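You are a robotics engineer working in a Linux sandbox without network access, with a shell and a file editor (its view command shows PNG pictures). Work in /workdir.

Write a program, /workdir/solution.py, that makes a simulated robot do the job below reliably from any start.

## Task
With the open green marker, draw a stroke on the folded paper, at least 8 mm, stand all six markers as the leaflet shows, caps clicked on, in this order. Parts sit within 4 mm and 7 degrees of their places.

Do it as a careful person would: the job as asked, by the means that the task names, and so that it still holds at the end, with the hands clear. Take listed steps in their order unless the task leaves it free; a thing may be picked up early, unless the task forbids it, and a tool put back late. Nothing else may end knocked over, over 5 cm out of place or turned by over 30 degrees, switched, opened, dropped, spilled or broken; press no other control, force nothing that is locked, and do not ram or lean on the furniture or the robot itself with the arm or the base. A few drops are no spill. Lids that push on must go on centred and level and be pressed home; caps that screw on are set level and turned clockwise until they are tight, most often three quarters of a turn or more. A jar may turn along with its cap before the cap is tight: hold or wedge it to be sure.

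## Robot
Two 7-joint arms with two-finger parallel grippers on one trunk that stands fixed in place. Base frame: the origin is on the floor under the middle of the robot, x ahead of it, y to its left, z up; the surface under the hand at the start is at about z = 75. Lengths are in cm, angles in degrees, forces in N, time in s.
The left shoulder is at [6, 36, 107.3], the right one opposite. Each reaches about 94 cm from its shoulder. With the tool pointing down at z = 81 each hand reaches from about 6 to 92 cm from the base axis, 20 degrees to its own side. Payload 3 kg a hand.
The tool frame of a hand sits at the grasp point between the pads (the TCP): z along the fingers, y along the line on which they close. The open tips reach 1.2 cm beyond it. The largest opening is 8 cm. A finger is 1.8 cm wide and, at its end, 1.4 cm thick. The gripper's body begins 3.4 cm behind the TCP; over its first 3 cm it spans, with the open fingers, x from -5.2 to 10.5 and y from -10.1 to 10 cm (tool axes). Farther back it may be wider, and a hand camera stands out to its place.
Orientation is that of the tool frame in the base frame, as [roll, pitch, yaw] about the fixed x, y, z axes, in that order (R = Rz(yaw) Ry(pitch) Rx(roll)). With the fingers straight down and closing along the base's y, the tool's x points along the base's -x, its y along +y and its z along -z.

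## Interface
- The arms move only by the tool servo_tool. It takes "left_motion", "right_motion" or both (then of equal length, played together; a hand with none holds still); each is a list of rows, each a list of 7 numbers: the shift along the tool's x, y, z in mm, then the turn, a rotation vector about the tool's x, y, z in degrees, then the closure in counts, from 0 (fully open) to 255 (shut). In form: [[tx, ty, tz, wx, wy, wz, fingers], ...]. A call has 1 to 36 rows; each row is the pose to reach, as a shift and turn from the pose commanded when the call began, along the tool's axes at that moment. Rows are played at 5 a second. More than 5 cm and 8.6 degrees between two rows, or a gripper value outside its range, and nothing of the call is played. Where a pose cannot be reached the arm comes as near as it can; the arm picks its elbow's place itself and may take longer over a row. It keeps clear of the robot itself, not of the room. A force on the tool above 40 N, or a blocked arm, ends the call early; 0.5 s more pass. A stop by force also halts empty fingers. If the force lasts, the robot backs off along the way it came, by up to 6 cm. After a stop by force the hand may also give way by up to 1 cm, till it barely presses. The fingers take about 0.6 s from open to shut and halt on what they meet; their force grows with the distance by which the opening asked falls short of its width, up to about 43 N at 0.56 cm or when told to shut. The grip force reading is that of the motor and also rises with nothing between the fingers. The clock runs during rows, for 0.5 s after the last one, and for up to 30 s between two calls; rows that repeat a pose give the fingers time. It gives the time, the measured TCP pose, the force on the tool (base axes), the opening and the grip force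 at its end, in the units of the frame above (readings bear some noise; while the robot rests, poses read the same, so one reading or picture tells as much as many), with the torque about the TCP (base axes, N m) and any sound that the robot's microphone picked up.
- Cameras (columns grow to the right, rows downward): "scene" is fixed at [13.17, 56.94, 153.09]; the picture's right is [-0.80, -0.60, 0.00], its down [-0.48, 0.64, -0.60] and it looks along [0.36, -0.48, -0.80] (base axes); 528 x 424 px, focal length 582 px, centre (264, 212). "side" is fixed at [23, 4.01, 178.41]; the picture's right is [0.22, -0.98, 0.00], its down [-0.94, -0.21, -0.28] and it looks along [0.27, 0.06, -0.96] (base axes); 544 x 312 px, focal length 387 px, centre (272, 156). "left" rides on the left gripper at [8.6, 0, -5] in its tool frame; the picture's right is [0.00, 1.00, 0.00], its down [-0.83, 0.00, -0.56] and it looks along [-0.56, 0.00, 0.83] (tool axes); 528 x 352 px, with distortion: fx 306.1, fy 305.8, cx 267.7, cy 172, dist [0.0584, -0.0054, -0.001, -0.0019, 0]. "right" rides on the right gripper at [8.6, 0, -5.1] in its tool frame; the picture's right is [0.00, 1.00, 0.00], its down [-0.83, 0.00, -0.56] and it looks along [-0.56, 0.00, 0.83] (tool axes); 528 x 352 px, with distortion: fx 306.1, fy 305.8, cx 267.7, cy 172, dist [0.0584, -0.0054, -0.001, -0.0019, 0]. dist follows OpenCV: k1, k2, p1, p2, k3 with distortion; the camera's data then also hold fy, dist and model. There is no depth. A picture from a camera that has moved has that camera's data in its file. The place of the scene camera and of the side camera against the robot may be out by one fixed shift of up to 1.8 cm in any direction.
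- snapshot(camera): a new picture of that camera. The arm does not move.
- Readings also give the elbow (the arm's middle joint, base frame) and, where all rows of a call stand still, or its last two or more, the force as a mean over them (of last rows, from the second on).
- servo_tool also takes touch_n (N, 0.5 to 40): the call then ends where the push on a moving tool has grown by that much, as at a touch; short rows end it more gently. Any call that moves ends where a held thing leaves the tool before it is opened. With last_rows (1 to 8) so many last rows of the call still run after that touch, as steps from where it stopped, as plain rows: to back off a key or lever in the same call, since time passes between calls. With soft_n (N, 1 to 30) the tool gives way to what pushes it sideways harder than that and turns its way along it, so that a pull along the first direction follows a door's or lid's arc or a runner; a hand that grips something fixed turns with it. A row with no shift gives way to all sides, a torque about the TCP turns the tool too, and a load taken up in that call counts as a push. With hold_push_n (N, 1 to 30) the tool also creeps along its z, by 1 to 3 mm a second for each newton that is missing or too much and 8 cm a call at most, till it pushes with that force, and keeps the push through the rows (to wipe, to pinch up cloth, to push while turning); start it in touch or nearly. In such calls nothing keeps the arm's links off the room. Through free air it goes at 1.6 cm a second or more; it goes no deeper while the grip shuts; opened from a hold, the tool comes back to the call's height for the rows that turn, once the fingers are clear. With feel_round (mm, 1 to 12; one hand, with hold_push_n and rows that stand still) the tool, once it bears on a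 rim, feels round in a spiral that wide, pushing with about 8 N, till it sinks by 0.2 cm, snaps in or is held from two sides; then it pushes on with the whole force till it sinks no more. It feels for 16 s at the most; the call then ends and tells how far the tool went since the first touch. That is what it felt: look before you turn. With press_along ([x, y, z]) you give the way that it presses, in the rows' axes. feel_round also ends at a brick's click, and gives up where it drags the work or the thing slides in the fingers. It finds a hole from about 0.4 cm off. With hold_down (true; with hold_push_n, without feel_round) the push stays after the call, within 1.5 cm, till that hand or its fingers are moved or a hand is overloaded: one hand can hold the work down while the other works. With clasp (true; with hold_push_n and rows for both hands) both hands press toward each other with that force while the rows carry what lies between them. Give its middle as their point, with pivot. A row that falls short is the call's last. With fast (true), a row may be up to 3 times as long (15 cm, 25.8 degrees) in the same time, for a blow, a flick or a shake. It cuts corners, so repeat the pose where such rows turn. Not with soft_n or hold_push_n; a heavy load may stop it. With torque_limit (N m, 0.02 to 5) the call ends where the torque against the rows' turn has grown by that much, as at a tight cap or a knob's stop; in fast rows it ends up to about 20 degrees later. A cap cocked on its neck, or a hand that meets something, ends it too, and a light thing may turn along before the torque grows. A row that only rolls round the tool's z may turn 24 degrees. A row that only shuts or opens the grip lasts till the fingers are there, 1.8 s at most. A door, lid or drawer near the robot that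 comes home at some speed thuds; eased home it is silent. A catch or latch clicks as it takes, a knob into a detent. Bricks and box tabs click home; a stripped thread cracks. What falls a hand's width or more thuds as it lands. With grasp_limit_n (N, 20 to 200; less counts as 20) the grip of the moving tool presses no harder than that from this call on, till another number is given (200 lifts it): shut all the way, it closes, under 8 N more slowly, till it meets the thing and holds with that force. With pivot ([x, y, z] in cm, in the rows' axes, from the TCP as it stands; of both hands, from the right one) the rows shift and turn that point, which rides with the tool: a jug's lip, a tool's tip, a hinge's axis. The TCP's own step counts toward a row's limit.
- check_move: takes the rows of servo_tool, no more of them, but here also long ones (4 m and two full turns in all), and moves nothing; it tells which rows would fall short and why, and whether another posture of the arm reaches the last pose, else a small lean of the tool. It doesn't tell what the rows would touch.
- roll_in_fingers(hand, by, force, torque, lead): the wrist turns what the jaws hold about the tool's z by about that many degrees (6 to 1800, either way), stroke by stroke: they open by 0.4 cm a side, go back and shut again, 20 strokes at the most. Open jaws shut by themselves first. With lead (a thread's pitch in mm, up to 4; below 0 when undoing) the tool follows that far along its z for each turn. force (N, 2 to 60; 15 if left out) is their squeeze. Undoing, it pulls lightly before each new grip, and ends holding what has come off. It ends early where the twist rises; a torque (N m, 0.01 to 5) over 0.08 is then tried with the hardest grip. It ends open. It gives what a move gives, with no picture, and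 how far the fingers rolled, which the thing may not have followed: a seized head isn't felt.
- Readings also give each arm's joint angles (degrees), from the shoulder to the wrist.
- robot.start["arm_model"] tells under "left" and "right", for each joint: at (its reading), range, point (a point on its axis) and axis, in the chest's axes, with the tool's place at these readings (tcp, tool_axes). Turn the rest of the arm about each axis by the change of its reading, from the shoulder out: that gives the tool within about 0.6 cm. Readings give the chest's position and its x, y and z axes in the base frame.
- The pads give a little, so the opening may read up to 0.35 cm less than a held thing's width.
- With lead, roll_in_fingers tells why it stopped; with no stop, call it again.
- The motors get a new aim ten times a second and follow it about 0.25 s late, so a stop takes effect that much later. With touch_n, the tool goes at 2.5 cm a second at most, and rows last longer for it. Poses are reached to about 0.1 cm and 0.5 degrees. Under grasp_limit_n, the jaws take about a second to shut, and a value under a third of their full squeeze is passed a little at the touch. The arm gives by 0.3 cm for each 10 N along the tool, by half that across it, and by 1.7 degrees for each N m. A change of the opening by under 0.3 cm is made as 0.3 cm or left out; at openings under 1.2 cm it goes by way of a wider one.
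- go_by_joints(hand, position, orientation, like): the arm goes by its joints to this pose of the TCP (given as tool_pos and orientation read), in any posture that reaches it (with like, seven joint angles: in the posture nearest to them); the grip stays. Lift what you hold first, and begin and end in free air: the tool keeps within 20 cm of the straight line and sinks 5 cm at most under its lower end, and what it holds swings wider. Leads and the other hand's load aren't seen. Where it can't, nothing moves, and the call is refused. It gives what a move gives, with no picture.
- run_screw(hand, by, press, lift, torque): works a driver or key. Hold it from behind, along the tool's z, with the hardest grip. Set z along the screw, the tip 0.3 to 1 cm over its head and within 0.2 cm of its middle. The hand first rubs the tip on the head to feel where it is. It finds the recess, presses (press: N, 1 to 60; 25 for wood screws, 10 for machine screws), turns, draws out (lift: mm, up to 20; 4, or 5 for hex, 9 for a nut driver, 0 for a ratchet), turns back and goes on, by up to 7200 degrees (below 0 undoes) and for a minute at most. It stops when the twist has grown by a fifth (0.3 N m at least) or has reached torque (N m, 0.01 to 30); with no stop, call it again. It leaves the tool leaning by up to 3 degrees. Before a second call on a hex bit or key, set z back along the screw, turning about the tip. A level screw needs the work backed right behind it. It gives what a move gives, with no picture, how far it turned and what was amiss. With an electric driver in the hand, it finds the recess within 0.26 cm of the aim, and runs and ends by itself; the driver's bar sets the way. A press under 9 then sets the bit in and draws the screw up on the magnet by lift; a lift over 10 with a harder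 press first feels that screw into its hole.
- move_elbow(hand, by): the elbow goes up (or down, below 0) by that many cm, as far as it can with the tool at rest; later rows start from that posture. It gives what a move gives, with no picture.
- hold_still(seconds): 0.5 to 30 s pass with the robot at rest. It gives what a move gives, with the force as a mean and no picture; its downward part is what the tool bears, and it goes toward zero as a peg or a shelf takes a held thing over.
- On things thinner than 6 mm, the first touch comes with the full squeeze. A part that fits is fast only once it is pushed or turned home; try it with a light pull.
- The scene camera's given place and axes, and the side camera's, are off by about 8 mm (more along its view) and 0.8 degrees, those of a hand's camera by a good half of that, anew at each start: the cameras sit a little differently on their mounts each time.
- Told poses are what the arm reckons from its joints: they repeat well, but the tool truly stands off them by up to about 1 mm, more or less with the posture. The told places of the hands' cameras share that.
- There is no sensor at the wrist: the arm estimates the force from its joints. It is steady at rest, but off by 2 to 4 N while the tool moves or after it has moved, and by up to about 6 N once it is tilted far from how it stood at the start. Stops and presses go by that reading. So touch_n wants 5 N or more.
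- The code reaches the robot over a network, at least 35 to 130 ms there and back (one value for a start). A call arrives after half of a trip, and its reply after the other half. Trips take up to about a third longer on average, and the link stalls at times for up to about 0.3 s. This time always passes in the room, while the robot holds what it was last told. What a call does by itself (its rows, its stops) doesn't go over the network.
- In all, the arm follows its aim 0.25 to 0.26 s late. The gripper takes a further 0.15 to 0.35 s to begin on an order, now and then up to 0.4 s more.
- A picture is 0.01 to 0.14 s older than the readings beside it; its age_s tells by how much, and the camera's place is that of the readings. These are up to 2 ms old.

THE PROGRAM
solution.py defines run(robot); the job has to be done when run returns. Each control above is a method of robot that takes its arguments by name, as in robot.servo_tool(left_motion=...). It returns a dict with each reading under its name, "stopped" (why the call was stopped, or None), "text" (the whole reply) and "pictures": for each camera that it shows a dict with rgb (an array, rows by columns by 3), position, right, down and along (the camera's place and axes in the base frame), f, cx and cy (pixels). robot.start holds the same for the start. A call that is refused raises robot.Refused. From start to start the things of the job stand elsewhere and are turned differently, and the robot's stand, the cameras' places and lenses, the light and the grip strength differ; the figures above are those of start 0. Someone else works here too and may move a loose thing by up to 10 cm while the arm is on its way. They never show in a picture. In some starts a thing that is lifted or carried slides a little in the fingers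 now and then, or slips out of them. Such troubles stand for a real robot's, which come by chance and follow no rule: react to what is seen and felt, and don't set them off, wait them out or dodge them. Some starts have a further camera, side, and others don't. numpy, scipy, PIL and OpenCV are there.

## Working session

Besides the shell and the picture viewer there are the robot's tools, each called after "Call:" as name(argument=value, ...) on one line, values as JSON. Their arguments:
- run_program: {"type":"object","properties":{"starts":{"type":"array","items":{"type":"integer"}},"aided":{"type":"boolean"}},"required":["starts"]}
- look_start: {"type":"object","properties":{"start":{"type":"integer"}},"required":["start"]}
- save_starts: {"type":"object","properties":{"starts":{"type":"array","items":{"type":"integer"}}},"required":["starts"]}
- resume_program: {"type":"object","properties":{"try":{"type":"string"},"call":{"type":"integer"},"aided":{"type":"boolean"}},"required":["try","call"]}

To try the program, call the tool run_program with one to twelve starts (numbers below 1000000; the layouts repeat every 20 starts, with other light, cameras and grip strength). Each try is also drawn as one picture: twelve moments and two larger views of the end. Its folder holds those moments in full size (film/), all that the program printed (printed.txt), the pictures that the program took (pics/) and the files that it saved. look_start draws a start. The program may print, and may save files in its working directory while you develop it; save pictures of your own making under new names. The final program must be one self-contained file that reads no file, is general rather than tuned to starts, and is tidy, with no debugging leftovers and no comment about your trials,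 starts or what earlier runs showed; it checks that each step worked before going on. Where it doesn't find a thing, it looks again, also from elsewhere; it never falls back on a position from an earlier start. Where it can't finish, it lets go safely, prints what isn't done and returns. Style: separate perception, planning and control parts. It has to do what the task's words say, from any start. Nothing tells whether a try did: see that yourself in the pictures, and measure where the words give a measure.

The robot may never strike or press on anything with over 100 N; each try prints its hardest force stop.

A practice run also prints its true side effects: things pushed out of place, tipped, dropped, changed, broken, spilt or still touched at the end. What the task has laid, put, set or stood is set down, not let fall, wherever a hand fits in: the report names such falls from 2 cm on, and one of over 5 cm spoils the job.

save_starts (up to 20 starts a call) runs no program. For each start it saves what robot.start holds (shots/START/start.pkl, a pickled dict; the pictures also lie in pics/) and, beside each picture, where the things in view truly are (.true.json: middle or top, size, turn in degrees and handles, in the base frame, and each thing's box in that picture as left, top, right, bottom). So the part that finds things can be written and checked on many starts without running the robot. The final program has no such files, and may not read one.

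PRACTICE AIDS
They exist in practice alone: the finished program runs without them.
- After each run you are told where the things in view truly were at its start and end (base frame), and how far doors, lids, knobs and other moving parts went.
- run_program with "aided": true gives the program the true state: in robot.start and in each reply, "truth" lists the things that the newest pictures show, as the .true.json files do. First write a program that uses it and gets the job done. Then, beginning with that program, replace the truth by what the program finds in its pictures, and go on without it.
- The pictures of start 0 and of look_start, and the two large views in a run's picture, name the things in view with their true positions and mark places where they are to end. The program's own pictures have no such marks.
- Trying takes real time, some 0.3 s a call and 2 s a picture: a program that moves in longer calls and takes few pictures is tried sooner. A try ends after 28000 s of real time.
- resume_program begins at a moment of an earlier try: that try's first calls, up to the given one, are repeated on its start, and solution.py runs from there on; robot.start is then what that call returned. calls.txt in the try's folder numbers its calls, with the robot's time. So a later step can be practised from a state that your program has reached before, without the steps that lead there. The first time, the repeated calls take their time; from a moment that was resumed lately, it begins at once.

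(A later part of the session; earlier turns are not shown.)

View /tmp/strokes.png

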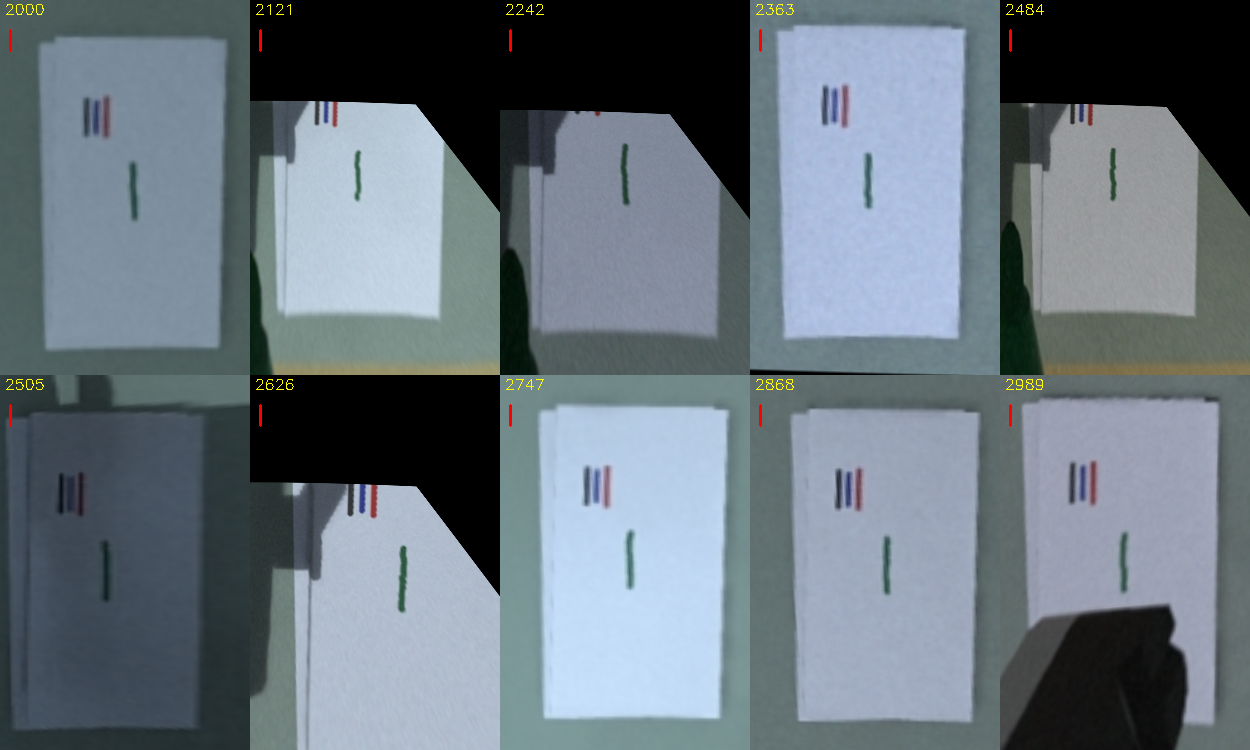

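Call:
run_program(starts=[3010,3131,3252,3373,3494,3515,3636,3757,3878,3999])

```text
start 3010: the program ran to its end; ended at 1295 s after 896 calls; force stops 0; side effects: none; picture: runs/034_start3010/film.png
truly, at the start (base frame, cm): open green marker middle [37.4, 22.0, 77.5], turned -90.0 degrees; folded paper middle [37.0, 1.1, 76.0], its own corners [[30.7, 4.7, 75.9], [30.7, -2.4, 76.1], [43.1, -2.7, 76.1], [43.1, 5.0, 75.9]], 40% lying open; open black marker middle [37.4, 27.5, 77.5], turned -90.0 degrees; open blue marker middle [37.4, -31.0, 77.5], turned -90.0 degrees; open red marker middle [37.4, -25.5, 77.5], turned -90.0 degrees; open orange marker middle [37.4, 33.0, 77.5], turned -90.0 degrees; capped purple marker middle [37.7, -20.0, 77.5], turned -90.0 degrees; loose black cap middle [48.6, -15.8, 76.7], turned 69.0 degrees; loose blue cap middle [54.1, 28.9, 76.7], turned -1.0 degrees; loose red cap middle [52.3, 21.8, 76.7], turned 23.0 degrees; loose green cap middle [47.2, -25.4, 76.7], turned 26.0 degrees; loose orange cap middle [42.5, -35.3, 76.7], turned -11.0 degrees; marker stand leaflet middle [74.8, 9.1, 88.3], turned -88.0 degrees; marker stand middle [53.0, 1.0, 78.0], turned -90.0 degrees; marker cap middle [93.3, -36.9, 86.9], turned 130.0 degrees; marker cap middle [94.9, -37.1, 86.6], turned 28.0 degrees
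truly, at the end (base frame, cm): open green marker middle [53.6, -1.2, 84.0], turned -90.0 degrees; folded paper middle [37.0, 1.1, 76.0], its own corners [[30.7, 4.7, 75.9], [30.7, -2.4, 76.1], [43.1, -2.7, 76.1], [43.1, 5.0, 75.9]], 40% lying open; open black marker middle [53.7, 12.3, 84.0], turned -84.0 degrees; open blue marker middle [53.6, 7.8, 84.0], turned -90.0 degrees; open red marker middle [53.6, 3.3, 84.0], turned -91.0 degrees; open orange marker middle [53.6, -5.7, 84.0], turned -90.0 degrees; capped purple marker middle [53.6, -10.2, 84.3], turned -90.0 degrees; loose black cap middle [53.7, 12.3, 89.9], turned 168.0 degrees; loose blue cap middle [53.6, 7.8, 89.9], turned 167.0 degrees; loose red cap middle [53.6, 3.3, 89.9], turned 157.0 degrees; loose green cap middle [53.6, -1.2, 89.9], turned 167.0 degrees; loose orange cap middle [53.6, -5.7, 89.9], turned -166.0 degrees; small whiteboard middle [63.5, 55.0, 75.4], turned -87.0 degrees
truly, parts that move: top desk drawer slides from 0 (shut) to 340 (open) mm: 0 at the start, 0 to 0 on the way, 0 at the end; left cabinet drawer slides from 0 (shut) to 330 (open) mm: 0 at the start, 0 to 0 on the way, 0 at the end
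The stroke is drawn and all six markers stand capped.

start 3131: the program ran to its end; ended at 1367 s after 956 calls; force stops 0; side effects: none; picture: runs/034_start3131/film.png
truly, at the start (base frame, cm): open green marker middle [57.4, 17.0, 77.5], turned -90.0 degrees; folded paper middle [57.0, -3.9, 76.0], its own corners [[50.7, -0.3, 75.9], [50.7, -7.4, 76.1], [63.1, -7.7, 76.1], [63.1, 0.0, 75.9]], 40% lying open; open black marker middle [57.4, 22.5, 77.5], turned -90.0 degrees; open blue marker middle [57.4, -36.0, 77.5], turned -90.0 degrees; open red marker middle [57.4, -30.5, 77.5], turned -90.0 degrees; open orange marker middle [57.4, 28.0, 77.5], turned -90.0 degrees; capped purple marker middle [57.8, -25.0, 77.5], turned -90.0 degrees; loose black cap middle [74.9, -20.6, 76.7], turned 79.0 degrees; loose blue cap middle [72.3, 27.5, 76.7], turned -37.0 degrees; loose red cap middle [75.8, 22.8, 76.7], turned -44.0 degrees; loose green cap middle [66.8, -31.4, 76.7], turned -43.0 degrees; loose orange cap middle [74.6, -37.6, 76.7], turned -19.0 degrees; marker stand middle [73.0, -4.0, 78.0], turned -90.0 degrees; trying board middle [64.0, -4.0, 76.3], turned -90.0 degrees
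truly, at the end (base frame, cm): open green marker middle [73.6, -6.2, 84.0], turned -90.0 degrees; folded paper middle [57.0, -3.9, 76.0], its own corners [[50.7, -0.3, 75.9], [50.7, -7.4, 76.1], [63.1, -7.7, 76.1], [63.1, 0.0, 75.9]], 40% lying open; open black marker middle [73.6, 7.3, 84.0], turned -91.0 degrees; open blue marker middle [73.6, 2.8, 84.0], turned -90.0 degrees; open red marker middle [73.6, -1.7, 84.0], turned -90.0 degrees; open orange marker middle [73.6, -10.7, 84.0], turned -90.0 degrees; capped purple marker middle [73.6, -15.2, 84.3], turned -96.0 degrees; loose black cap middle [73.6, 7.3, 89.9], turned 115.0 degrees; loose blue cap middle [73.6, 2.8, 89.9], turned -166.0 degrees; loose red cap middle [73.6, -1.7, 89.9], turned -167.0 degrees; loose green cap middle [73.6, -6.2, 89.9], turned -173.0 degrees; loose orange cap middle [73.6, -10.7, 89.9], turned -164.0 degrees
truly, parts that move: top desk drawer slides from 0 (shut) to 340 (open) mm: 0 at the start, 0 to 0 on the way, 0 at the end
The stroke is drawn and all six markers stand capped.

start 3252: the program ran to its end; ended at 1403 s after 942 calls; force stops 0; side effects: none; picture: runs/034_start3252/film.png
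truly, at the start (base frame, cm): open green marker middle [47.4, 22.0, 77.5], turned -90.0 degrees; folded paper middle [47.0, 1.1, 76.0], its own corners [[40.7, 4.7, 75.9], [40.7, -2.4, 76.1], [53.1, -2.7, 76.1], [53.1, 5.0, 75.9]], 40% lying open; open black marker middle [47.4, 27.5, 77.5], turned -90.0 degrees; open blue marker middle [47.4, -31.0, 77.5], turned -90.0 degrees; open red marker middle [47.4, -25.5, 77.5], turned -90.0 degrees; open orange marker middle [47.4, 33.0, 77.5], turned -90.0 degrees; capped purple marker middle [47.7, -20.0, 77.5], turned -90.0 degrees; loose black cap middle [62.9, -15.3, 76.7], turned 23.0 degrees; loose blue cap middle [60.9, 34.0, 76.7], turned -23.0 degrees; loose red cap middle [65.4, 28.3, 76.7], turned -5.0 degrees; loose green cap middle [65.3, -28.9, 76.7], turned -42.0 degrees; loose orange cap middle [61.2, -33.7, 76.7], turned -49.0 degrees; marker stand middle [63.0, 1.0, 78.0], turned -90.0 degrees; trying board middle [54.0, 1.0, 76.3], turned -90.0 degrees; marker stand leaflet middle [83.0, 11.1, 88.3], turned -92.0 degrees
truly, at the end (base frame, cm): open green marker middle [63.7, -1.3, 84.0], turned -90.0 degrees; folded paper middle [47.0, 1.1, 76.0], its own corners [[40.7, 4.7, 75.9], [40.7, -2.4, 76.1], [53.1, -2.7, 76.1], [53.1, 5.0, 75.9]], 40% lying open; open black marker middle [63.5, 12.2, 84.0], turned -90.0 degrees; open blue marker middle [63.6, 7.8, 84.0], turned -90.0 degrees; open red marker middle [63.6, 3.2, 84.0], turned -90.0 degrees; open orange marker middle [63.5, -5.7, 84.0], turned -90.0 degrees; capped purple marker middle [63.7, -10.2, 84.3], turned -90.0 degrees; loose black cap middle [63.5, 12.2, 89.9], turned 148.0 degrees; loose blue cap middle [63.6, 7.8, 89.9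], turned -168.0 degrees; loose red cap middle [63.6, 3.2, 89.9], turned 135.0 degrees; loose green cap middle [63.7, -1.3, 89.9], turned 167.0 degrees; loose orange cap middle [63.5, -5.7, 89.9], turned 165.0 degrees
truly, parts that move: top desk drawer slides from 0 (shut) to 340 (open) mm: 0 at the start, 0 to 0 on the way, 0 at the end
The stroke is drawn and all six markers stand capped.

start 3373: the program ran to its end; ended at 1275 s after 905 calls; force stops 0; side effects: none; picture: runs/034_start3373/film.png
truly, at the start (base frame, cm): open green marker middle [42.4, 17.0, 77.5], turned -90.0 degrees; folded paper middle [42.0, -3.9, 76.0], its own corners [[35.7, -0.3, 75.9], [35.7, -7.4, 76.1], [48.1, -7.7, 76.1], [48.1, 0.0, 75.9]], 40% lying open; open black marker middle [42.4, 22.5, 77.5], turned -90.0 degrees; open blue marker middle [42.4, -36.0, 77.5], turned -90.0 degrees; open red marker middle [42.4, -30.5, 77.5], turned -90.0 degrees; open orange marker middle [42.4, 28.0, 77.5], turned -90.0 degrees; capped purple marker middle [42.7, -25.0, 77.5], turned -90.0 degrees; loose black cap middle [58.1, -21.5, 76.7], turned -69.0 degrees; loose blue cap middle [59.0, 25.0, 76.7], turned -82.0 degrees; loose red cap middle [56.0, 21.1, 76.7], turned 35.0 degrees; loose green cap middle [60.0, -30.5, 76.7], turned -42.0 degrees; loose orange cap middle [53.9, -38.9, 76.7], turned -1.0 degrees; marker stand middle [58.0, -4.0, 78.0], turned -90.0 degrees; trying board middle [49.0, -4.0, 76.3], turned -90.0 degrees; marker stand leaflet middle [83.0, 3.6, 88.3], turned -96.0 degrees; marker cap middle [98.3, -41.9, 86.9], turned 130.0 degrees
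truly, at the end (base frame, cm): open green marker middle [58.6, -6.3, 84.0], turned -90.0 degrees; folded paper middle [41.9, -3.9, 76.0], its own corners [[35.6, -0.3, 75.9], [35.6, -7.5, 76.1], [48.0, -7.7, 76.1], [48.0, -0.1, 75.9]], 39% lying open; open black marker middle [58.6, 7.2, 84.0], turned -90.0 degrees; open blue marker middle [58.6, 2.7, 84.0], turned -90.0 degrees; open red marker middle [58.6, -1.8, 84.0], turned -90.0 degrees; open orange marker middle [58.5, -10.8, 84.0], turned -90.0 degrees; capped purple marker middle [58.6, -15.3, 84.3], turned -90.0 degrees; loose black cap middle [58.6, 7.2, 89.9], turned 172.0 degrees; loose blue cap middle [58.6, 2.7, 89.9], turned -167.0 degrees; loose red cap middle [58.6, -1.8, 89.9], turned -164.0 degrees; loose green cap middle [58.6, -6.3, 89.9], turned -162.0 degrees; loose orange cap middle [58.5, -10.8, 89.9], turned -167.0 degrees
truly, parts that move: left cabinet drawer slides from 0 (shut) to 330 (open) mm: 0 at the start, 0 to 0 on the way, 0 at the end
The stroke is drawn and all six markers stand capped.

start 3494: the program ran to its end; ended at 1266 s after 882 calls; force stops 0; side effects: none; picture: runs/034_start3494/film.png
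truly, at the start (base frame, cm): open green marker middle [52.4, 22.0, 77.5], turned -90.0 degrees; folded paper middle [52.0, 1.1, 76.0], its own corners [[45.7, 4.7, 75.9], [45.7, -2.4, 76.1], [58.1, -2.7, 76.1], [58.1, 5.0, 75.9]], 40% lying open; open black marker middle [52.4, 27.5, 77.5], turned -90.0 degrees; open blue marker middle [52.4, -31.0, 77.5], turned -90.0 degrees; open red marker middle [52.4, -25.5, 77.5], turned -90.0 degrees; open orange marker middle [52.4, 33.0, 77.5], turned -90.0 degrees; capped purple marker middle [52.8, -20.0, 77.5], turned -90.0 degrees; loose black cap middle [66.2, -18.4, 76.7], turned -57.0 degrees; loose blue cap middle [67.0, 33.5, 76.7], turned -42.0 degrees; loose red cap middle [71.4, 26.8, 76.7], turned 58.0 degrees; loose green cap middle [69.3, -25.6, 76.7], turned -44.0 degrees; loose orange cap middle [61.7, -31.4, 76.7], turned 62.0 degrees; trying board middle [59.0, 1.0, 76.3], turned -90.0 degrees; marker stand middle [68.0, 1.0, 78.0], turned -90.0 degrees; marker stand leaflet middle [90.8, 12.4, 88.3], turned -85.0 degrees; small whiteboard middle [78.5, 55.0, 75.4], turned -87.0 degrees
truly, at the end (base frame, cm): open green marker middle [68.7, -1.2, 84.0], turned -90.0 degrees; folded paper middle [52.0, 1.1, 76.0], its own corners [[45.6, 4.7, 75.9], [45.7, -2.4, 76.1], [58.1, -2.7, 76.1], [58.0, 5.0, 75.9]], 39% lying open; open black marker middle [68.6, 12.3, 84.0], turned -90.0 degrees; open blue marker middle [68.7, 7.8, 84.0], turned -90.0 degrees; open red marker middle [68.6, 3.3, 84.0], turned -90.0 degrees; open orange marker middle [68.6, -5.8, 84.0], turned -90.0 degrees; capped purple marker middle [68.7, -10.2, 84.3], turned -90.0 degrees; loose black cap middle [68.6, 12.3,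 89.9], turned -165.0 degrees; loose blue cap middle [68.7, 7.8, 89.9], turned -169.0 degrees; loose red cap middle [68.6, 3.3, 89.9], turned 165.0 degrees; loose green cap middle [68.7, -1.2, 89.9], turned 167.0 degrees; loose orange cap middle [68.6, -5.8, 89.9], turned 167.0 degrees
The stroke is drawn and all six markers stand capped.

start 3515: the program ran to its end; ended at 1257 s after 887 calls; force stops 0; side effects: none; picture: runs/034_start3515/film.png
truly, at the start (base frame, cm): open green marker middle [37.4, 17.0, 77.5], turned -90.0 degrees; folded paper middle [37.0, -3.9, 76.0], its own corners [[30.7, -0.3, 75.9], [30.7, -7.4, 76.1], [43.1, -7.7, 76.1], [43.1, 0.0, 75.9]], 40% lying open; open black marker middle [37.4, 22.5, 77.5], turned -90.0 degrees; open blue marker middle [37.4, -36.0, 77.5], turned -90.0 degrees; open red marker middle [37.4, -30.5, 77.5], turned -90.0 degrees; open orange marker middle [37.4, 28.0, 77.5], turned -90.0 degrees; capped purple marker middle [37.8, -25.0, 77.5], turned -90.0 degrees; loose black cap middle [49.2, -23.7, 76.7], turned 35.0 degrees; loose blue cap middle [51.3, 20.5, 76.7], turned -45.0 degrees; loose red cap middle [54.4, 16.6, 76.7], turned 54.0 degrees; loose green cap middle [52.9, -28.2, 76.7], turned 21.0 degrees; loose orange cap middle [54.4, -37.0, 76.7], turned -42.0 degrees; marker stand middle [53.0, -4.0, 78.0], turned -90.0 degrees; trying board middle [44.0, -4.0, 76.3], turned -90.0 degrees; marker stand leaflet middle [77.0, 5.9, 88.3], turned -81.0 degrees
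truly, at the end (base frame, cm): open green marker middle [53.6, -6.3, 84.0], turned -90.0 degrees; folded paper middle [37.0, -3.9, 76.0], its own corners [[30.7, -0.3, 75.9], [30.7, -7.4, 76.1], [43.1, -7.7, 76.1], [43.1, 0.0, 75.9]], 40% lying open; open black marker middle [53.6, 7.2, 84.0], turned -90.0 degrees; open blue marker middle [53.6, 2.7, 84.0], turned -90.0 degrees; open red marker middle [53.6, -1.8, 84.0], turned -89.0 degrees; open orange marker middle [53.6, -10.8, 84.0], turned -90.0 degrees; capped purple marker middle [53.6, -15.3, 84.3], turned -96.0 degrees; loose black cap middle [53.6, 7.2, 89.9], turned -166.0 degrees; loose blue cap middle [53.6, 2.7, 89.9], turned -166.0 degrees; loose red cap middle [53.6, -1.8, 89.9], turned 162.0 degrees; loose green cap middle [53.6, -6.3, 89.9], turned -163.0 degrees; loose orange cap middle [53.6, -10.8, 89.9], turned 150.0 degrees; small whiteboard middle [63.5, 50.0, 75.4], turned -87.0 degrees
The stroke is drawn and all six markers stand capped.

start 3636: the program ran to its end; ended at 1259 s after 889 calls; force stops 0; side effects: none; picture: runs/034_start3636/film.png
truly, at the start (base frame, cm): open green marker middle [47.4, 12.0, 77.5], turned -90.0 degrees; folded paper middle [47.0, -8.9, 76.0], its own corners [[40.7, -5.3, 75.9], [40.7, -12.4, 76.1], [53.1, -12.7, 76.1], [53.1, -5.0, 75.9]], 40% lying open; open black marker middle [47.4, 17.5, 77.5], turned -90.0 degrees; open blue marker middle [47.4, -41.0, 77.5], turned -90.0 degrees; open red marker middle [47.4, -35.5, 77.5], turned -90.0 degrees; open orange marker middle [47.4, 23.0, 77.5], turned -90.0 degrees; capped purple marker middle [47.7, -30.0, 77.5], turned -90.0 degrees; loose black cap middle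 [54.4, -25.6, 76.7], turned -62.0 degrees; loose blue cap middle [64.4, 16.7, 76.7], turned 44.0 degrees; loose red cap middle [61.9, 11.0, 76.7], turned 28.0 degrees; loose green cap middle [60.7, -35.9, 76.7], turned -52.0 degrees; loose orange cap middle [63.3, -44.4, 76.7], turned 58.0 degrees; marker stand middle [63.0, -9.0, 78.0], turned -90.0 degrees; trying board middle [54.0, -9.0, 76.3], turned -90.0 degrees; marker stand leaflet middle [87.2, -0.9, 88.3], turned -100.0 degrees
truly, at the end (base frame, cm): open green marker middle [63.6, -11.2, 84.0], turned -90.0 degrees; folded paper middle [47.0, -8.9, 76.0], its own corners [[40.7, -5.3, 75.9], [40.7, -12.4, 76.1], [53.1, -12.7, 76.1], [53.1, -5.0, 75.9]], 40% lying open; open black marker middle [63.6, 2.3, 84.0], turned -90.0 degrees; open blue marker middle [63.7, -2.2, 84.0], turned -90.0 degrees; open red marker middle [63.6, -6.7, 84.0], turned -89.0 degrees; open orange marker middle [63.6, -15.7, 84.0], turned -90.0 degrees; capped purple marker middle [63.6, -20.2, 84.3], turned -96.0 degrees; loose black cap middle [63.6, 2.3, 89.9], turned 167.0 degrees; loose blue cap middle [63.7, -2.2, 89.9], turned -168.0 degrees; loose red cap middle [63.6, -6.7, 89.9], turned 136.0 degrees; loose green cap middle [63.6, -11.2, 89.9], turned 165.0 degrees; loose orange cap middle [63.6, -15.7, 89.9], turned -175.0 degrees
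The stroke is drawn and all six markers stand capped.

start 3757: the program ran to its end; ended at 1331 s after 881 calls; force stops 0; side effects: none; picture: runs/034_start3757/film.png
truly, at the start (base frame, cm): open green marker middle [52.4, 12.0, 77.5], turned -90.0 degrees; folded paper middle [52.0, -8.9, 76.0], its own corners [[45.7, -5.3, 75.9], [45.7, -12.4, 76.1], [58.1, -12.7, 76.1], [58.1, -5.0, 75.9]], 40% lying open; open black marker middle [52.4, 17.5, 77.5], turned -90.0 degrees; open blue marker middle [52.4, -41.0, 77.5], turned -90.0 degrees; open red marker middle [52.4, -35.5, 77.5], turned -90.0 degrees; open orange marker middle [52.4, 23.0, 77.5], turned -90.0 degrees; capped purple marker middle [52.7, -30.0, 77.5], turned -90.0 degrees; loose black cap middle [59.9, -22.5, 76.7], turned 57.0 degrees; loose blue cap middle [64.6, 20.1, 76.7], turned -23.0 degrees; loose red cap middle [71.1, 9.0, 76.7], turned -40.0 degrees; loose green cap middle [69.5, -34.2, 76.7], turned -59.0 degrees; loose orange cap middle [70.2, -40.7, 76.7], turned 11.0 degrees; trying board middle [59.0, -9.0, 76.3], turned -90.0 degrees; marker stand middle [68.0, -9.0, 78.0], turned -90.0 degrees; marker stand leaflet middle [88.8, 0.3, 88.3], turned -86.0 degrees
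truly, at the end (base frame, cm): open green marker middle [68.6, -11.3, 84.0], turned -90.0 degrees; folded paper middle [52.0, -8.9, 76.0], its own corners [[45.6, -5.3, 75.9], [45.7, -12.5, 76.1], [58.1, -12.7, 76.1], [58.0, -5.1, 75.9]], 39% lying open; open black marker middle [68.6, 2.2, 84.0], turned -90.0 degrees; open blue marker middle [68.6, -2.3, 84.0], turned -90.0 degrees; open red marker middle [68.6, -6.8, 84.0], turned -90.0 degrees; open orange marker middle [68.6, -15.8, 84.0], turned -90.0 degrees; capped purple marker middle [68.6, -20.3, 84.3], turned -96.0 degrees; loose black cap middle [68.6, 2.2, 89.9], turned -167.0 degrees; loose blue cap middle [68.6, -2.3, 89.9], turned -156.0 degrees; loose red cap middle [68.6, -6.8, 89.9], turned 165.0 degrees; loose green cap middle [68.6, -11.3, 89.9], turned -171.0 degrees; loose orange cap middle [68.6, -15.8, 89.9], turned -176.0 degrees
The stroke is drawn and all six markers stand capped.

start 3878: the program ran to its end; ended at 1221 s after 871 calls; force stops 0; side effects: none; picture: runs/034_start3878/film.png
truly, at the start (base frame, cm): open green marker middle [42.4, 17.0, 77.5], turned -90.0 degrees; folded paper middle [42.0, -3.9, 76.0], its own corners [[35.7, -0.3, 75.9], [35.7, -7.4, 76.1], [48.1, -7.7, 76.1], [48.1, 0.0, 75.9]], 40% lying open; open black marker middle [42.4, 22.5, 77.5], turned -90.0 degrees; open blue marker middle [42.4, -36.0, 77.5], turned -90.0 degrees; open red marker middle [42.4, -30.5, 77.5], turned -90.0 degrees; open orange marker middle [42.4, 28.0, 77.5], turned -90.0 degrees; capped purple marker middle [42.7, -25.0, 77.5], turned -90.0 degrees; loose black cap middle [51.5, -18.9, 76.7], turned -72.0 degrees; loose blue cap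 middle [60.1, 24.3, 76.7], turned 45.0 degrees; loose red cap middle [58.0, 15.6, 76.7], turned 35.0 degrees; loose green cap middle [55.1, -31.6, 76.7], turned 68.0 degrees; loose orange cap middle [51.8, -37.2, 76.7], turned -63.0 degrees; marker stand middle [58.0, -4.0, 78.0], turned -90.0 degrees; trying board middle [49.0, -4.0, 76.3], turned -90.0 degrees; marker stand leaflet middle [81.9, 9.5, 88.3], turned -107.0 degrees
truly, at the end (base frame, cm): open green marker middle [58.7, -6.3, 84.0], turned -90.0 degrees; folded paper middle [42.0, -3.9, 76.0], its own corners [[35.7, -0.3, 75.9], [35.8, -7.4, 76.1], [48.2, -7.7, 76.1], [48.1, 0.0, 75.9]], 40% lying open; open black marker middle [58.6, 7.2, 84.0], turned -90.0 degrees; open blue marker middle [58.7, 2.8, 84.0], turned -90.0 degrees; open red marker middle [58.7, -1.8, 84.0], turned -90.0 degrees; open orange marker middle [58.6, -10.8, 84.0], turned -90.0 degrees; capped purple marker middle [58.6, -15.3, 84.3], turned -90.0 degrees; loose black cap middle [58.6, 7.2, 89.9], turned 156.0 degrees; loose blue cap middle [58.7, 2.8, 89.9], turned -166.0 degrees; loose red cap middle [58.7, -1.8, 89.9], turned -165.0 degrees; loose green cap middle [58.7, -6.3, 89.9], turned 161.0 degrees; loose orange cap middle [58.6, -10.8, 89.9], turned -169.0 degrees
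truly, parts that move: plus key slides from 0 (shut) to 2 (open) mm: -0 at the start, -0 to -0 on the way, -0 at the end
The stroke is drawn and all six markers stand capped.

start 3999: the program ran to its end; ended at 1313 s after 871 calls; force stops 0; side effects: none; picture: runs/034_start3999/film.png
truly, at the start (base frame, cm): open green marker middle [52.4, 22.0, 77.5], turned -90.0 degrees; folded paper middle [52.0, 1.1, 76.0], its own corners [[45.7, 4.7, 75.9], [45.7, -2.4, 76.1], [58.1, -2.7, 76.1], [58.1, 5.0, 75.9]], 40% lying open; open black marker middle [52.4, 27.5, 77.5], turned -90.0 degrees; open blue marker middle [52.4, -31.0, 77.5], turned -90.0 degrees; open red marker middle [52.4, -25.5, 77.5], turned -90.0 degrees; open orange marker middle [52.4, 33.0, 77.5], turned -90.0 degrees; capped purple marker middle [52.7, -20.0, 77.5], turned -90.0 degrees; loose black cap middle [63.4, -22.0, 76.7], turned 38.0 degrees; loose blue cap middle [69.3, 32.3, 76.7], turned -71.0 degrees; loose red cap middle [70.2, 25.3, 76.7], turned -74.0 degrees; loose green cap middle [69.6, -29.3, 76.7], turned -3.0 degrees; loose orange cap middle [57.7, -35.1, 76.7], turned 4.0 degrees; marker stand leaflet middle [89.2, 14.8, 88.3], turned -93.0 degrees; marker stand middle [68.0, 1.0, 78.0], turned -90.0 degrees; trying board middle [59.0, 1.0, 76.3], turned -90.0 degrees
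truly, at the end (base frame, cm): open green marker middle [68.7, -1.3, 84.0], turned -90.0 degrees; folded paper middle [52.0, 1.1, 76.0], its own corners [[45.6, 4.7, 75.9], [45.7, -2.5, 76.1], [58.1, -2.7, 76.1], [58.0, 4.9, 75.9]], 39% lying open; open black marker middle [68.6, 12.2, 84.0], turned -90.0 degrees; open blue marker middle [68.5, 7.7, 84.0], turned -90.0 degrees; open red marker middle [68.7, 3.2, 84.0], turned -90.0 degrees; open orange marker middle [68.6, -5.8, 84.0], turned -90.0 degrees; capped purple marker middle [68.7, -10.3, 84.3], turned -90.0 degrees; loose black cap middle [68.6, 12.2, 89.9], turned -168.0 degrees; loose blue cap middle [68.5, 7.7, 89.9], turned -164.0 degrees; loose red cap middle [68.7, 3.2, 89.9], turned 165.0 degrees; loose green cap middle [68.7, -1.3, 89.9], turned 164.0 degrees; loose orange cap middle [68.6, -5.8, 89.9], turned -166.0 degrees
truly, parts that move: top desk drawer slides from 0 (shut) to 340 (open) mm: 0 at the start, 0 to 0 on the way, 0 at the end; left cabinet drawer slides from 0 (shut) to 330 (open) mm: 0 at the start, 0 to 0 on the way, 0 at the end
The stroke is drawn and all six markers stand capped.
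```

```bash
cd /workdir && md5sum solution.py /tmp/final_a.py && wc -l solution.py && python3 dev/strokes.py 034; ls runs | tail -25
```

```text
7c47c57d048a02b5f233073b5aa705eb  solution.py
7c47c57d048a02b5f233073b5aa705eb  /tmp/final_a.py
2317 solution.py
3010 (array([0.08, 1.12]), '846_right.json')
3131 (array([0.11, 0.6 ]), '480_right.json')
3252 (array([0.08, 0.64]), '468_right.json')
3373 (array([0.2 , 1.92]), '485_right.json')
3494 (array([0.64, 1.56]), '326_left.json')
3515 (array([0.16, 2.12]), '839_right.json')
3636 (array([0.16, 1.08]), '200_right.json')
3757 (array([0.19, 1.24]), '396_left.json')
3878 (array([0.08, 0.68]), '471_right.json')
3999 (array([0.52, 1.08]), '330_left.json')
031_start105
032_start105
032_start135
032_start143
032_start156
033_start2000
033_start2121
033_start2242
033_start2363
033_start2484
033_start2505
033_start2626
033_start2747
033_start2868
033_start2989
034_start3010
034_start3131
034_start3252
034_start3373
034_start3494
034_start3515
034_start3636
034_start3757
034_start3878
034_start3999
```

View /tmp/strokes.png

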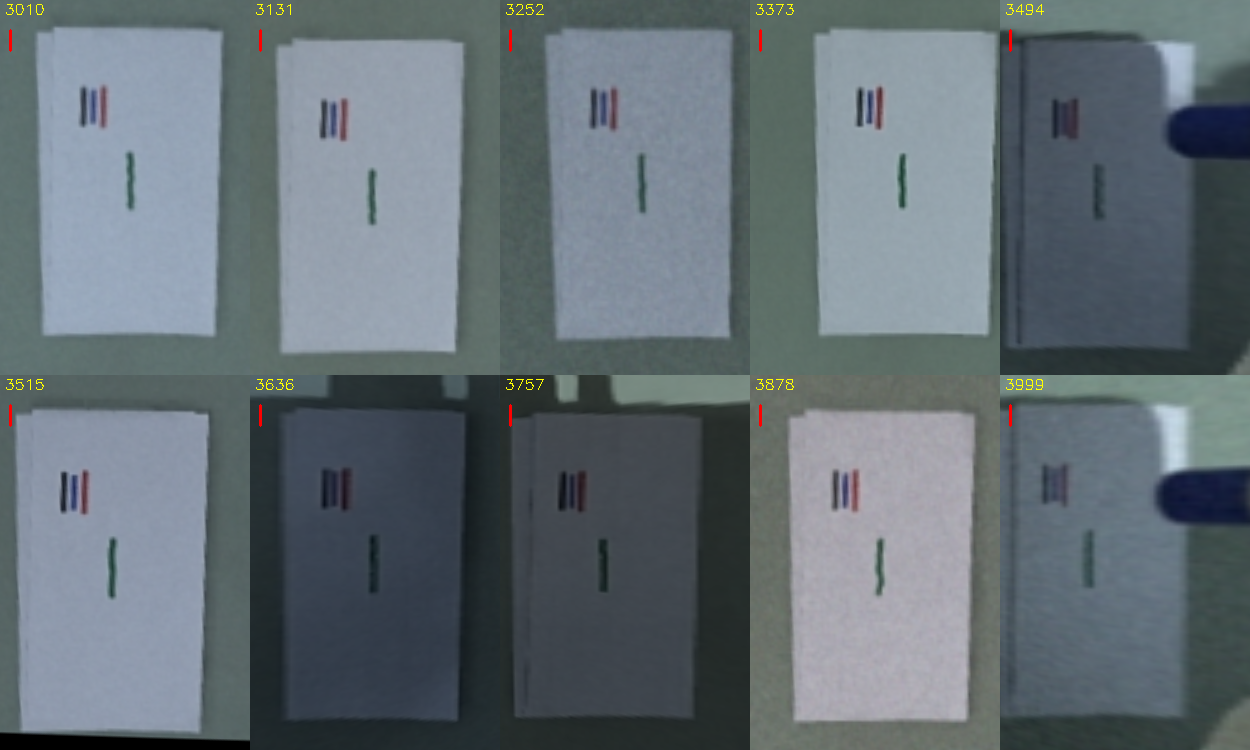

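```bash
cd /workdir && cat dev/strokes.py; for d in runs/034_*; do echo "== $d"; cat $d/printed.txt | head -20; done
```

```text
import sys,glob,json,cv2,numpy as np
from PIL import Image
ims=[]
for run in sorted(glob.glob('/workdir/runs/%s_start*'%sys.argv[1])):
    k=int(run.split('start')[-1]);c=None
    for f in glob.glob('/workdir/shots/%d/pics/*.true.json'%(k%20)):
        D=json.load(open(f));D=D if isinstance(D,list) else next(v for v in D.values() if isinstance(v,list))
        for t in D:
            if t['name']=='folded paper':c=np.array(t['centre'])
    u,v=np.meshgrid(np.arange(5,-5,-.04),np.arange(7.5,-7.5,-.04));G=np.stack([c[0]+v,c[1]+u,0*u+76.05],-1);best=None
    for f in sorted(glob.glob(run+'/pics/*.json')):
        d=json.load(open(f));im=None
        if 'left' not in f and 'right' not in f:continue
        R=np.array([d['right'],d['down'],d['along']]);m=R@(c-d['position'])
        if m[2]<5 or abs(m[0]/m[2])>.65 or abs(m[1]/m[2])>.45:continue
        P=(G-d['position'])@R.T;x=P[...,:2]/P[...,2:];r2=(x**2).sum(-1,keepdims=True);k1,k2=d['dist'][:2]
        px=(x*(1+k1*r2+k2*r2*r2)*d['f']+[d['cx'],d['cy']]).astype('float32')
        im=cv2.remap(np.array(Image.open(f[:-5]+'.png').convert('RGB')),px,None,cv2.INTER_LINEAR)
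        a=cv2.GaussianBlur(im.astype('float32'),(0,0),1.5)+3;g=np.log(a[...,1]/a[...,0]);inner=(abs(u)<2.5)&(abs(v)<5.5)
        mask=((g-np.median(g[inner])>.22)&inner).astype('uint8')
        S=[np.sort(cv2.minAreaRect(q)[1])*.04 for q in cv2.findContours(mask,0,1)[0]];S=[s for s in S if s[1]>.5]
        if len(S)==1 and S[0][0]<.8:
            score=np.log(a.mean(-1))[inner].std()+m[2]/200
            if best is None or score<best[0]:best=score,im,S[0],f
    print(k,best and (best[2].round(2),best[3].split('/')[-1]))
    im=best[1].copy() if best else np.zeros(u.shape+(3,),'uint8');cv2.putText(im,str(k),(4,14),0,.5,(255,255,0),1);cv2.line(im,(10,30),(10,50),(255,0,0),2);ims.append(im)
ims+=[ims[0]*0]*(-len(ims)%5)
Image.fromarray(np.vstack([np.hstack(ims[i:i+5]) for i in range(0,len(ims),5)])).save('/tmp/strokes.png')
== runs/034_start3010
The stroke is drawn and all six markers stand capped.
== runs/034_start3131
The stroke is drawn and all six markers stand capped.
== runs/034_start3252
The stroke is drawn and all six markers stand capped.
== runs/034_start3373
The stroke is drawn and all six markers stand capped.
== runs/034_start3494
The stroke is drawn and all six markers stand capped.
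== runs/034_start3515
The stroke is drawn and all six markers stand capped.
== runs/034_start3636
The stroke is drawn and all six markers stand capped.
== runs/034_start3757
The stroke is drawn and all six markers stand capped.
== runs/034_start3878
The stroke is drawn and all six markers stand capped.
== runs/034_start3999
The stroke is drawn and all six markers stand capped.
```

```bash
cd /workdir && python3 - <<'E'
import numpy as np,cv2
from PIL import Image
A=np.array(Image.open('/tmp/strokes.png').convert('RGB')).astype('float32')
ks=[3010,3131,3252,3373,3494,3515,3636,3757,3878,3999]
for i,k in enumerate(ks):
    t=A[(i//5)*375:(i//5+1)*375,(i%5)*250:(i%5+1)*250][145:260,65:165]
    a=cv2.GaussianBlur(t,(0,0),1.0)
    d=np.median(a[...,0])-a[...,0]
    n,l,s,_=cv2.connectedComponentsWithStats((d>0.5*d.max()).astype('uint8'))
    b=cv2.GaussianBlur(t,(0,0),1.5)+3;g=np.log(b[...,1]/b[...,0])
    n2,l2,s2,_=cv2.connectedComponentsWithStats((g-np.median(g)>.22).astype('uint8'))
    print(k,'by darkness',[round(h*.04,2) for h in s[1:,3]],' by hue threshold',[round(h*.04,2) for h in s2[1:,3]])
E
grep -nE "open\(|pickle|truth|imwrite|\.save\(|np\.load|LOG|import " solution.py | head -20; ls runs/034_start3999
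```

```text
3010 by darkness [np.float64(2.24)]  by hue threshold [np.float64(1.12), np.float64(0.44)]
3131 by darkness [np.float64(2.2)]  by hue threshold [np.float64(0.44), np.float64(0.64)]
3252 by darkness [np.float64(2.36)]  by hue threshold [np.float64(0.64)]
3373 by darkness [np.float64(2.16), np.float64(0.48), np.float64(0.32)]  by hue threshold [np.float64(1.96)]
3494 by darkness [np.float64(2.12)]  by hue threshold []
3515 by darkness [np.float64(2.4)]  by hue threshold [np.float64(2.16)]
3636 by darkness [np.float64(2.28)]  by hue threshold [np.float64(1.12), np.float64(0.08), np.float64(0.28)]
3757 by darkness [np.float64(2.12)]  by hue threshold [np.float64(1.2), np.float64(0.36)]
3878 by darkness [np.float64(2.24)]  by hue threshold [np.float64(0.12), np.float64(0.72)]
3999 by darkness [np.float64(2.28)]  by hue threshold []
6:import itertools
7:import re
8:import warnings
9:from dataclasses import dataclass, field, replace
11:import cv2
12:import numpy as np
13:from scipy.ndimage import gaussian_filter1d, grey_opening, uniform_filter1d
14:from scipy.optimize import least_squares
15:from scipy.spatial.transform import Rotation
calls.txt
film
film.png
pics
printed.txt
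solution.py
```

View /workdir/runs/034_start3999/film.png

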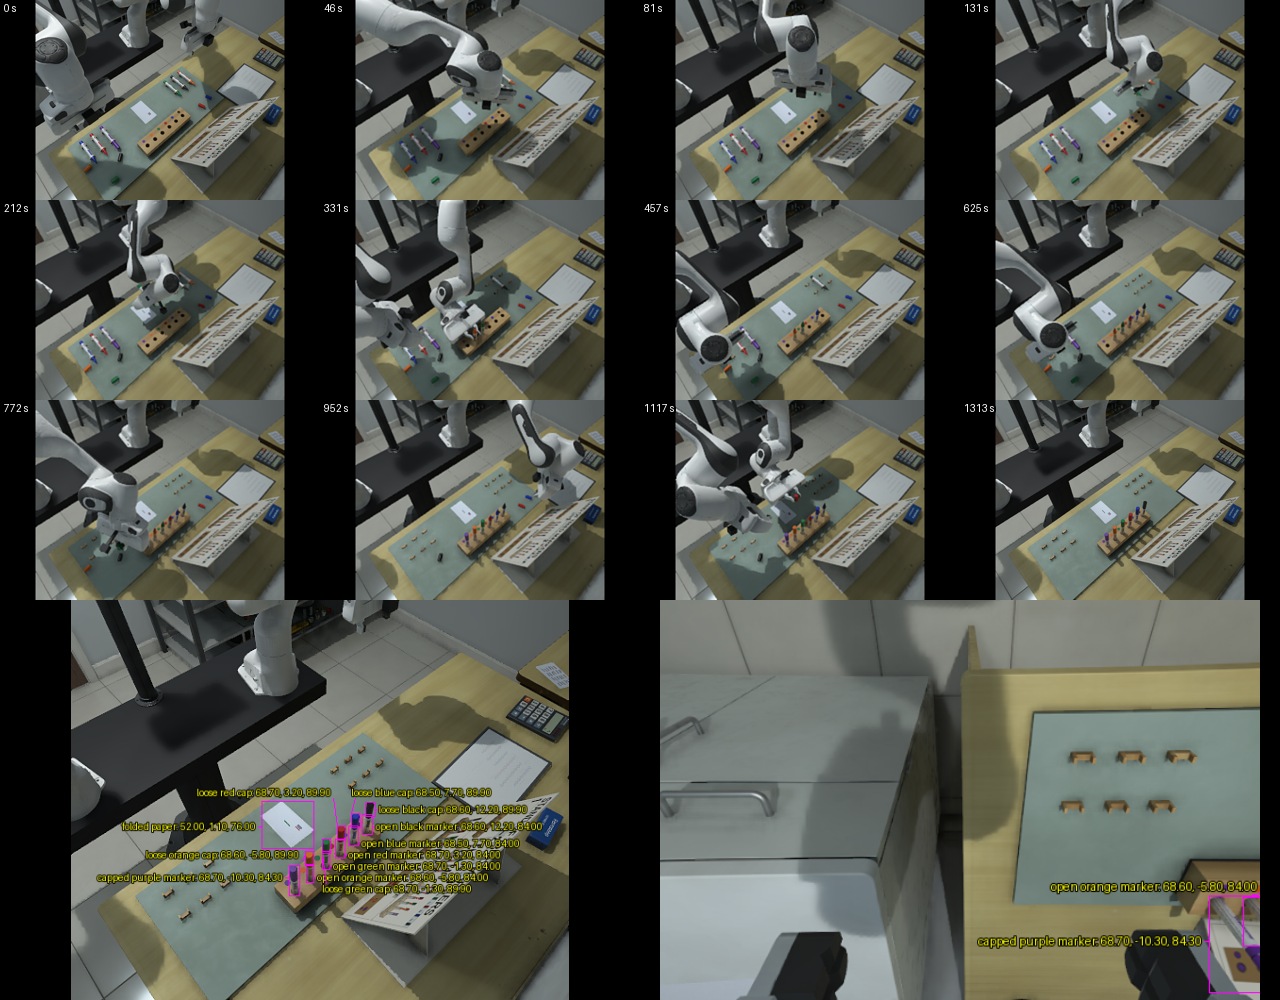

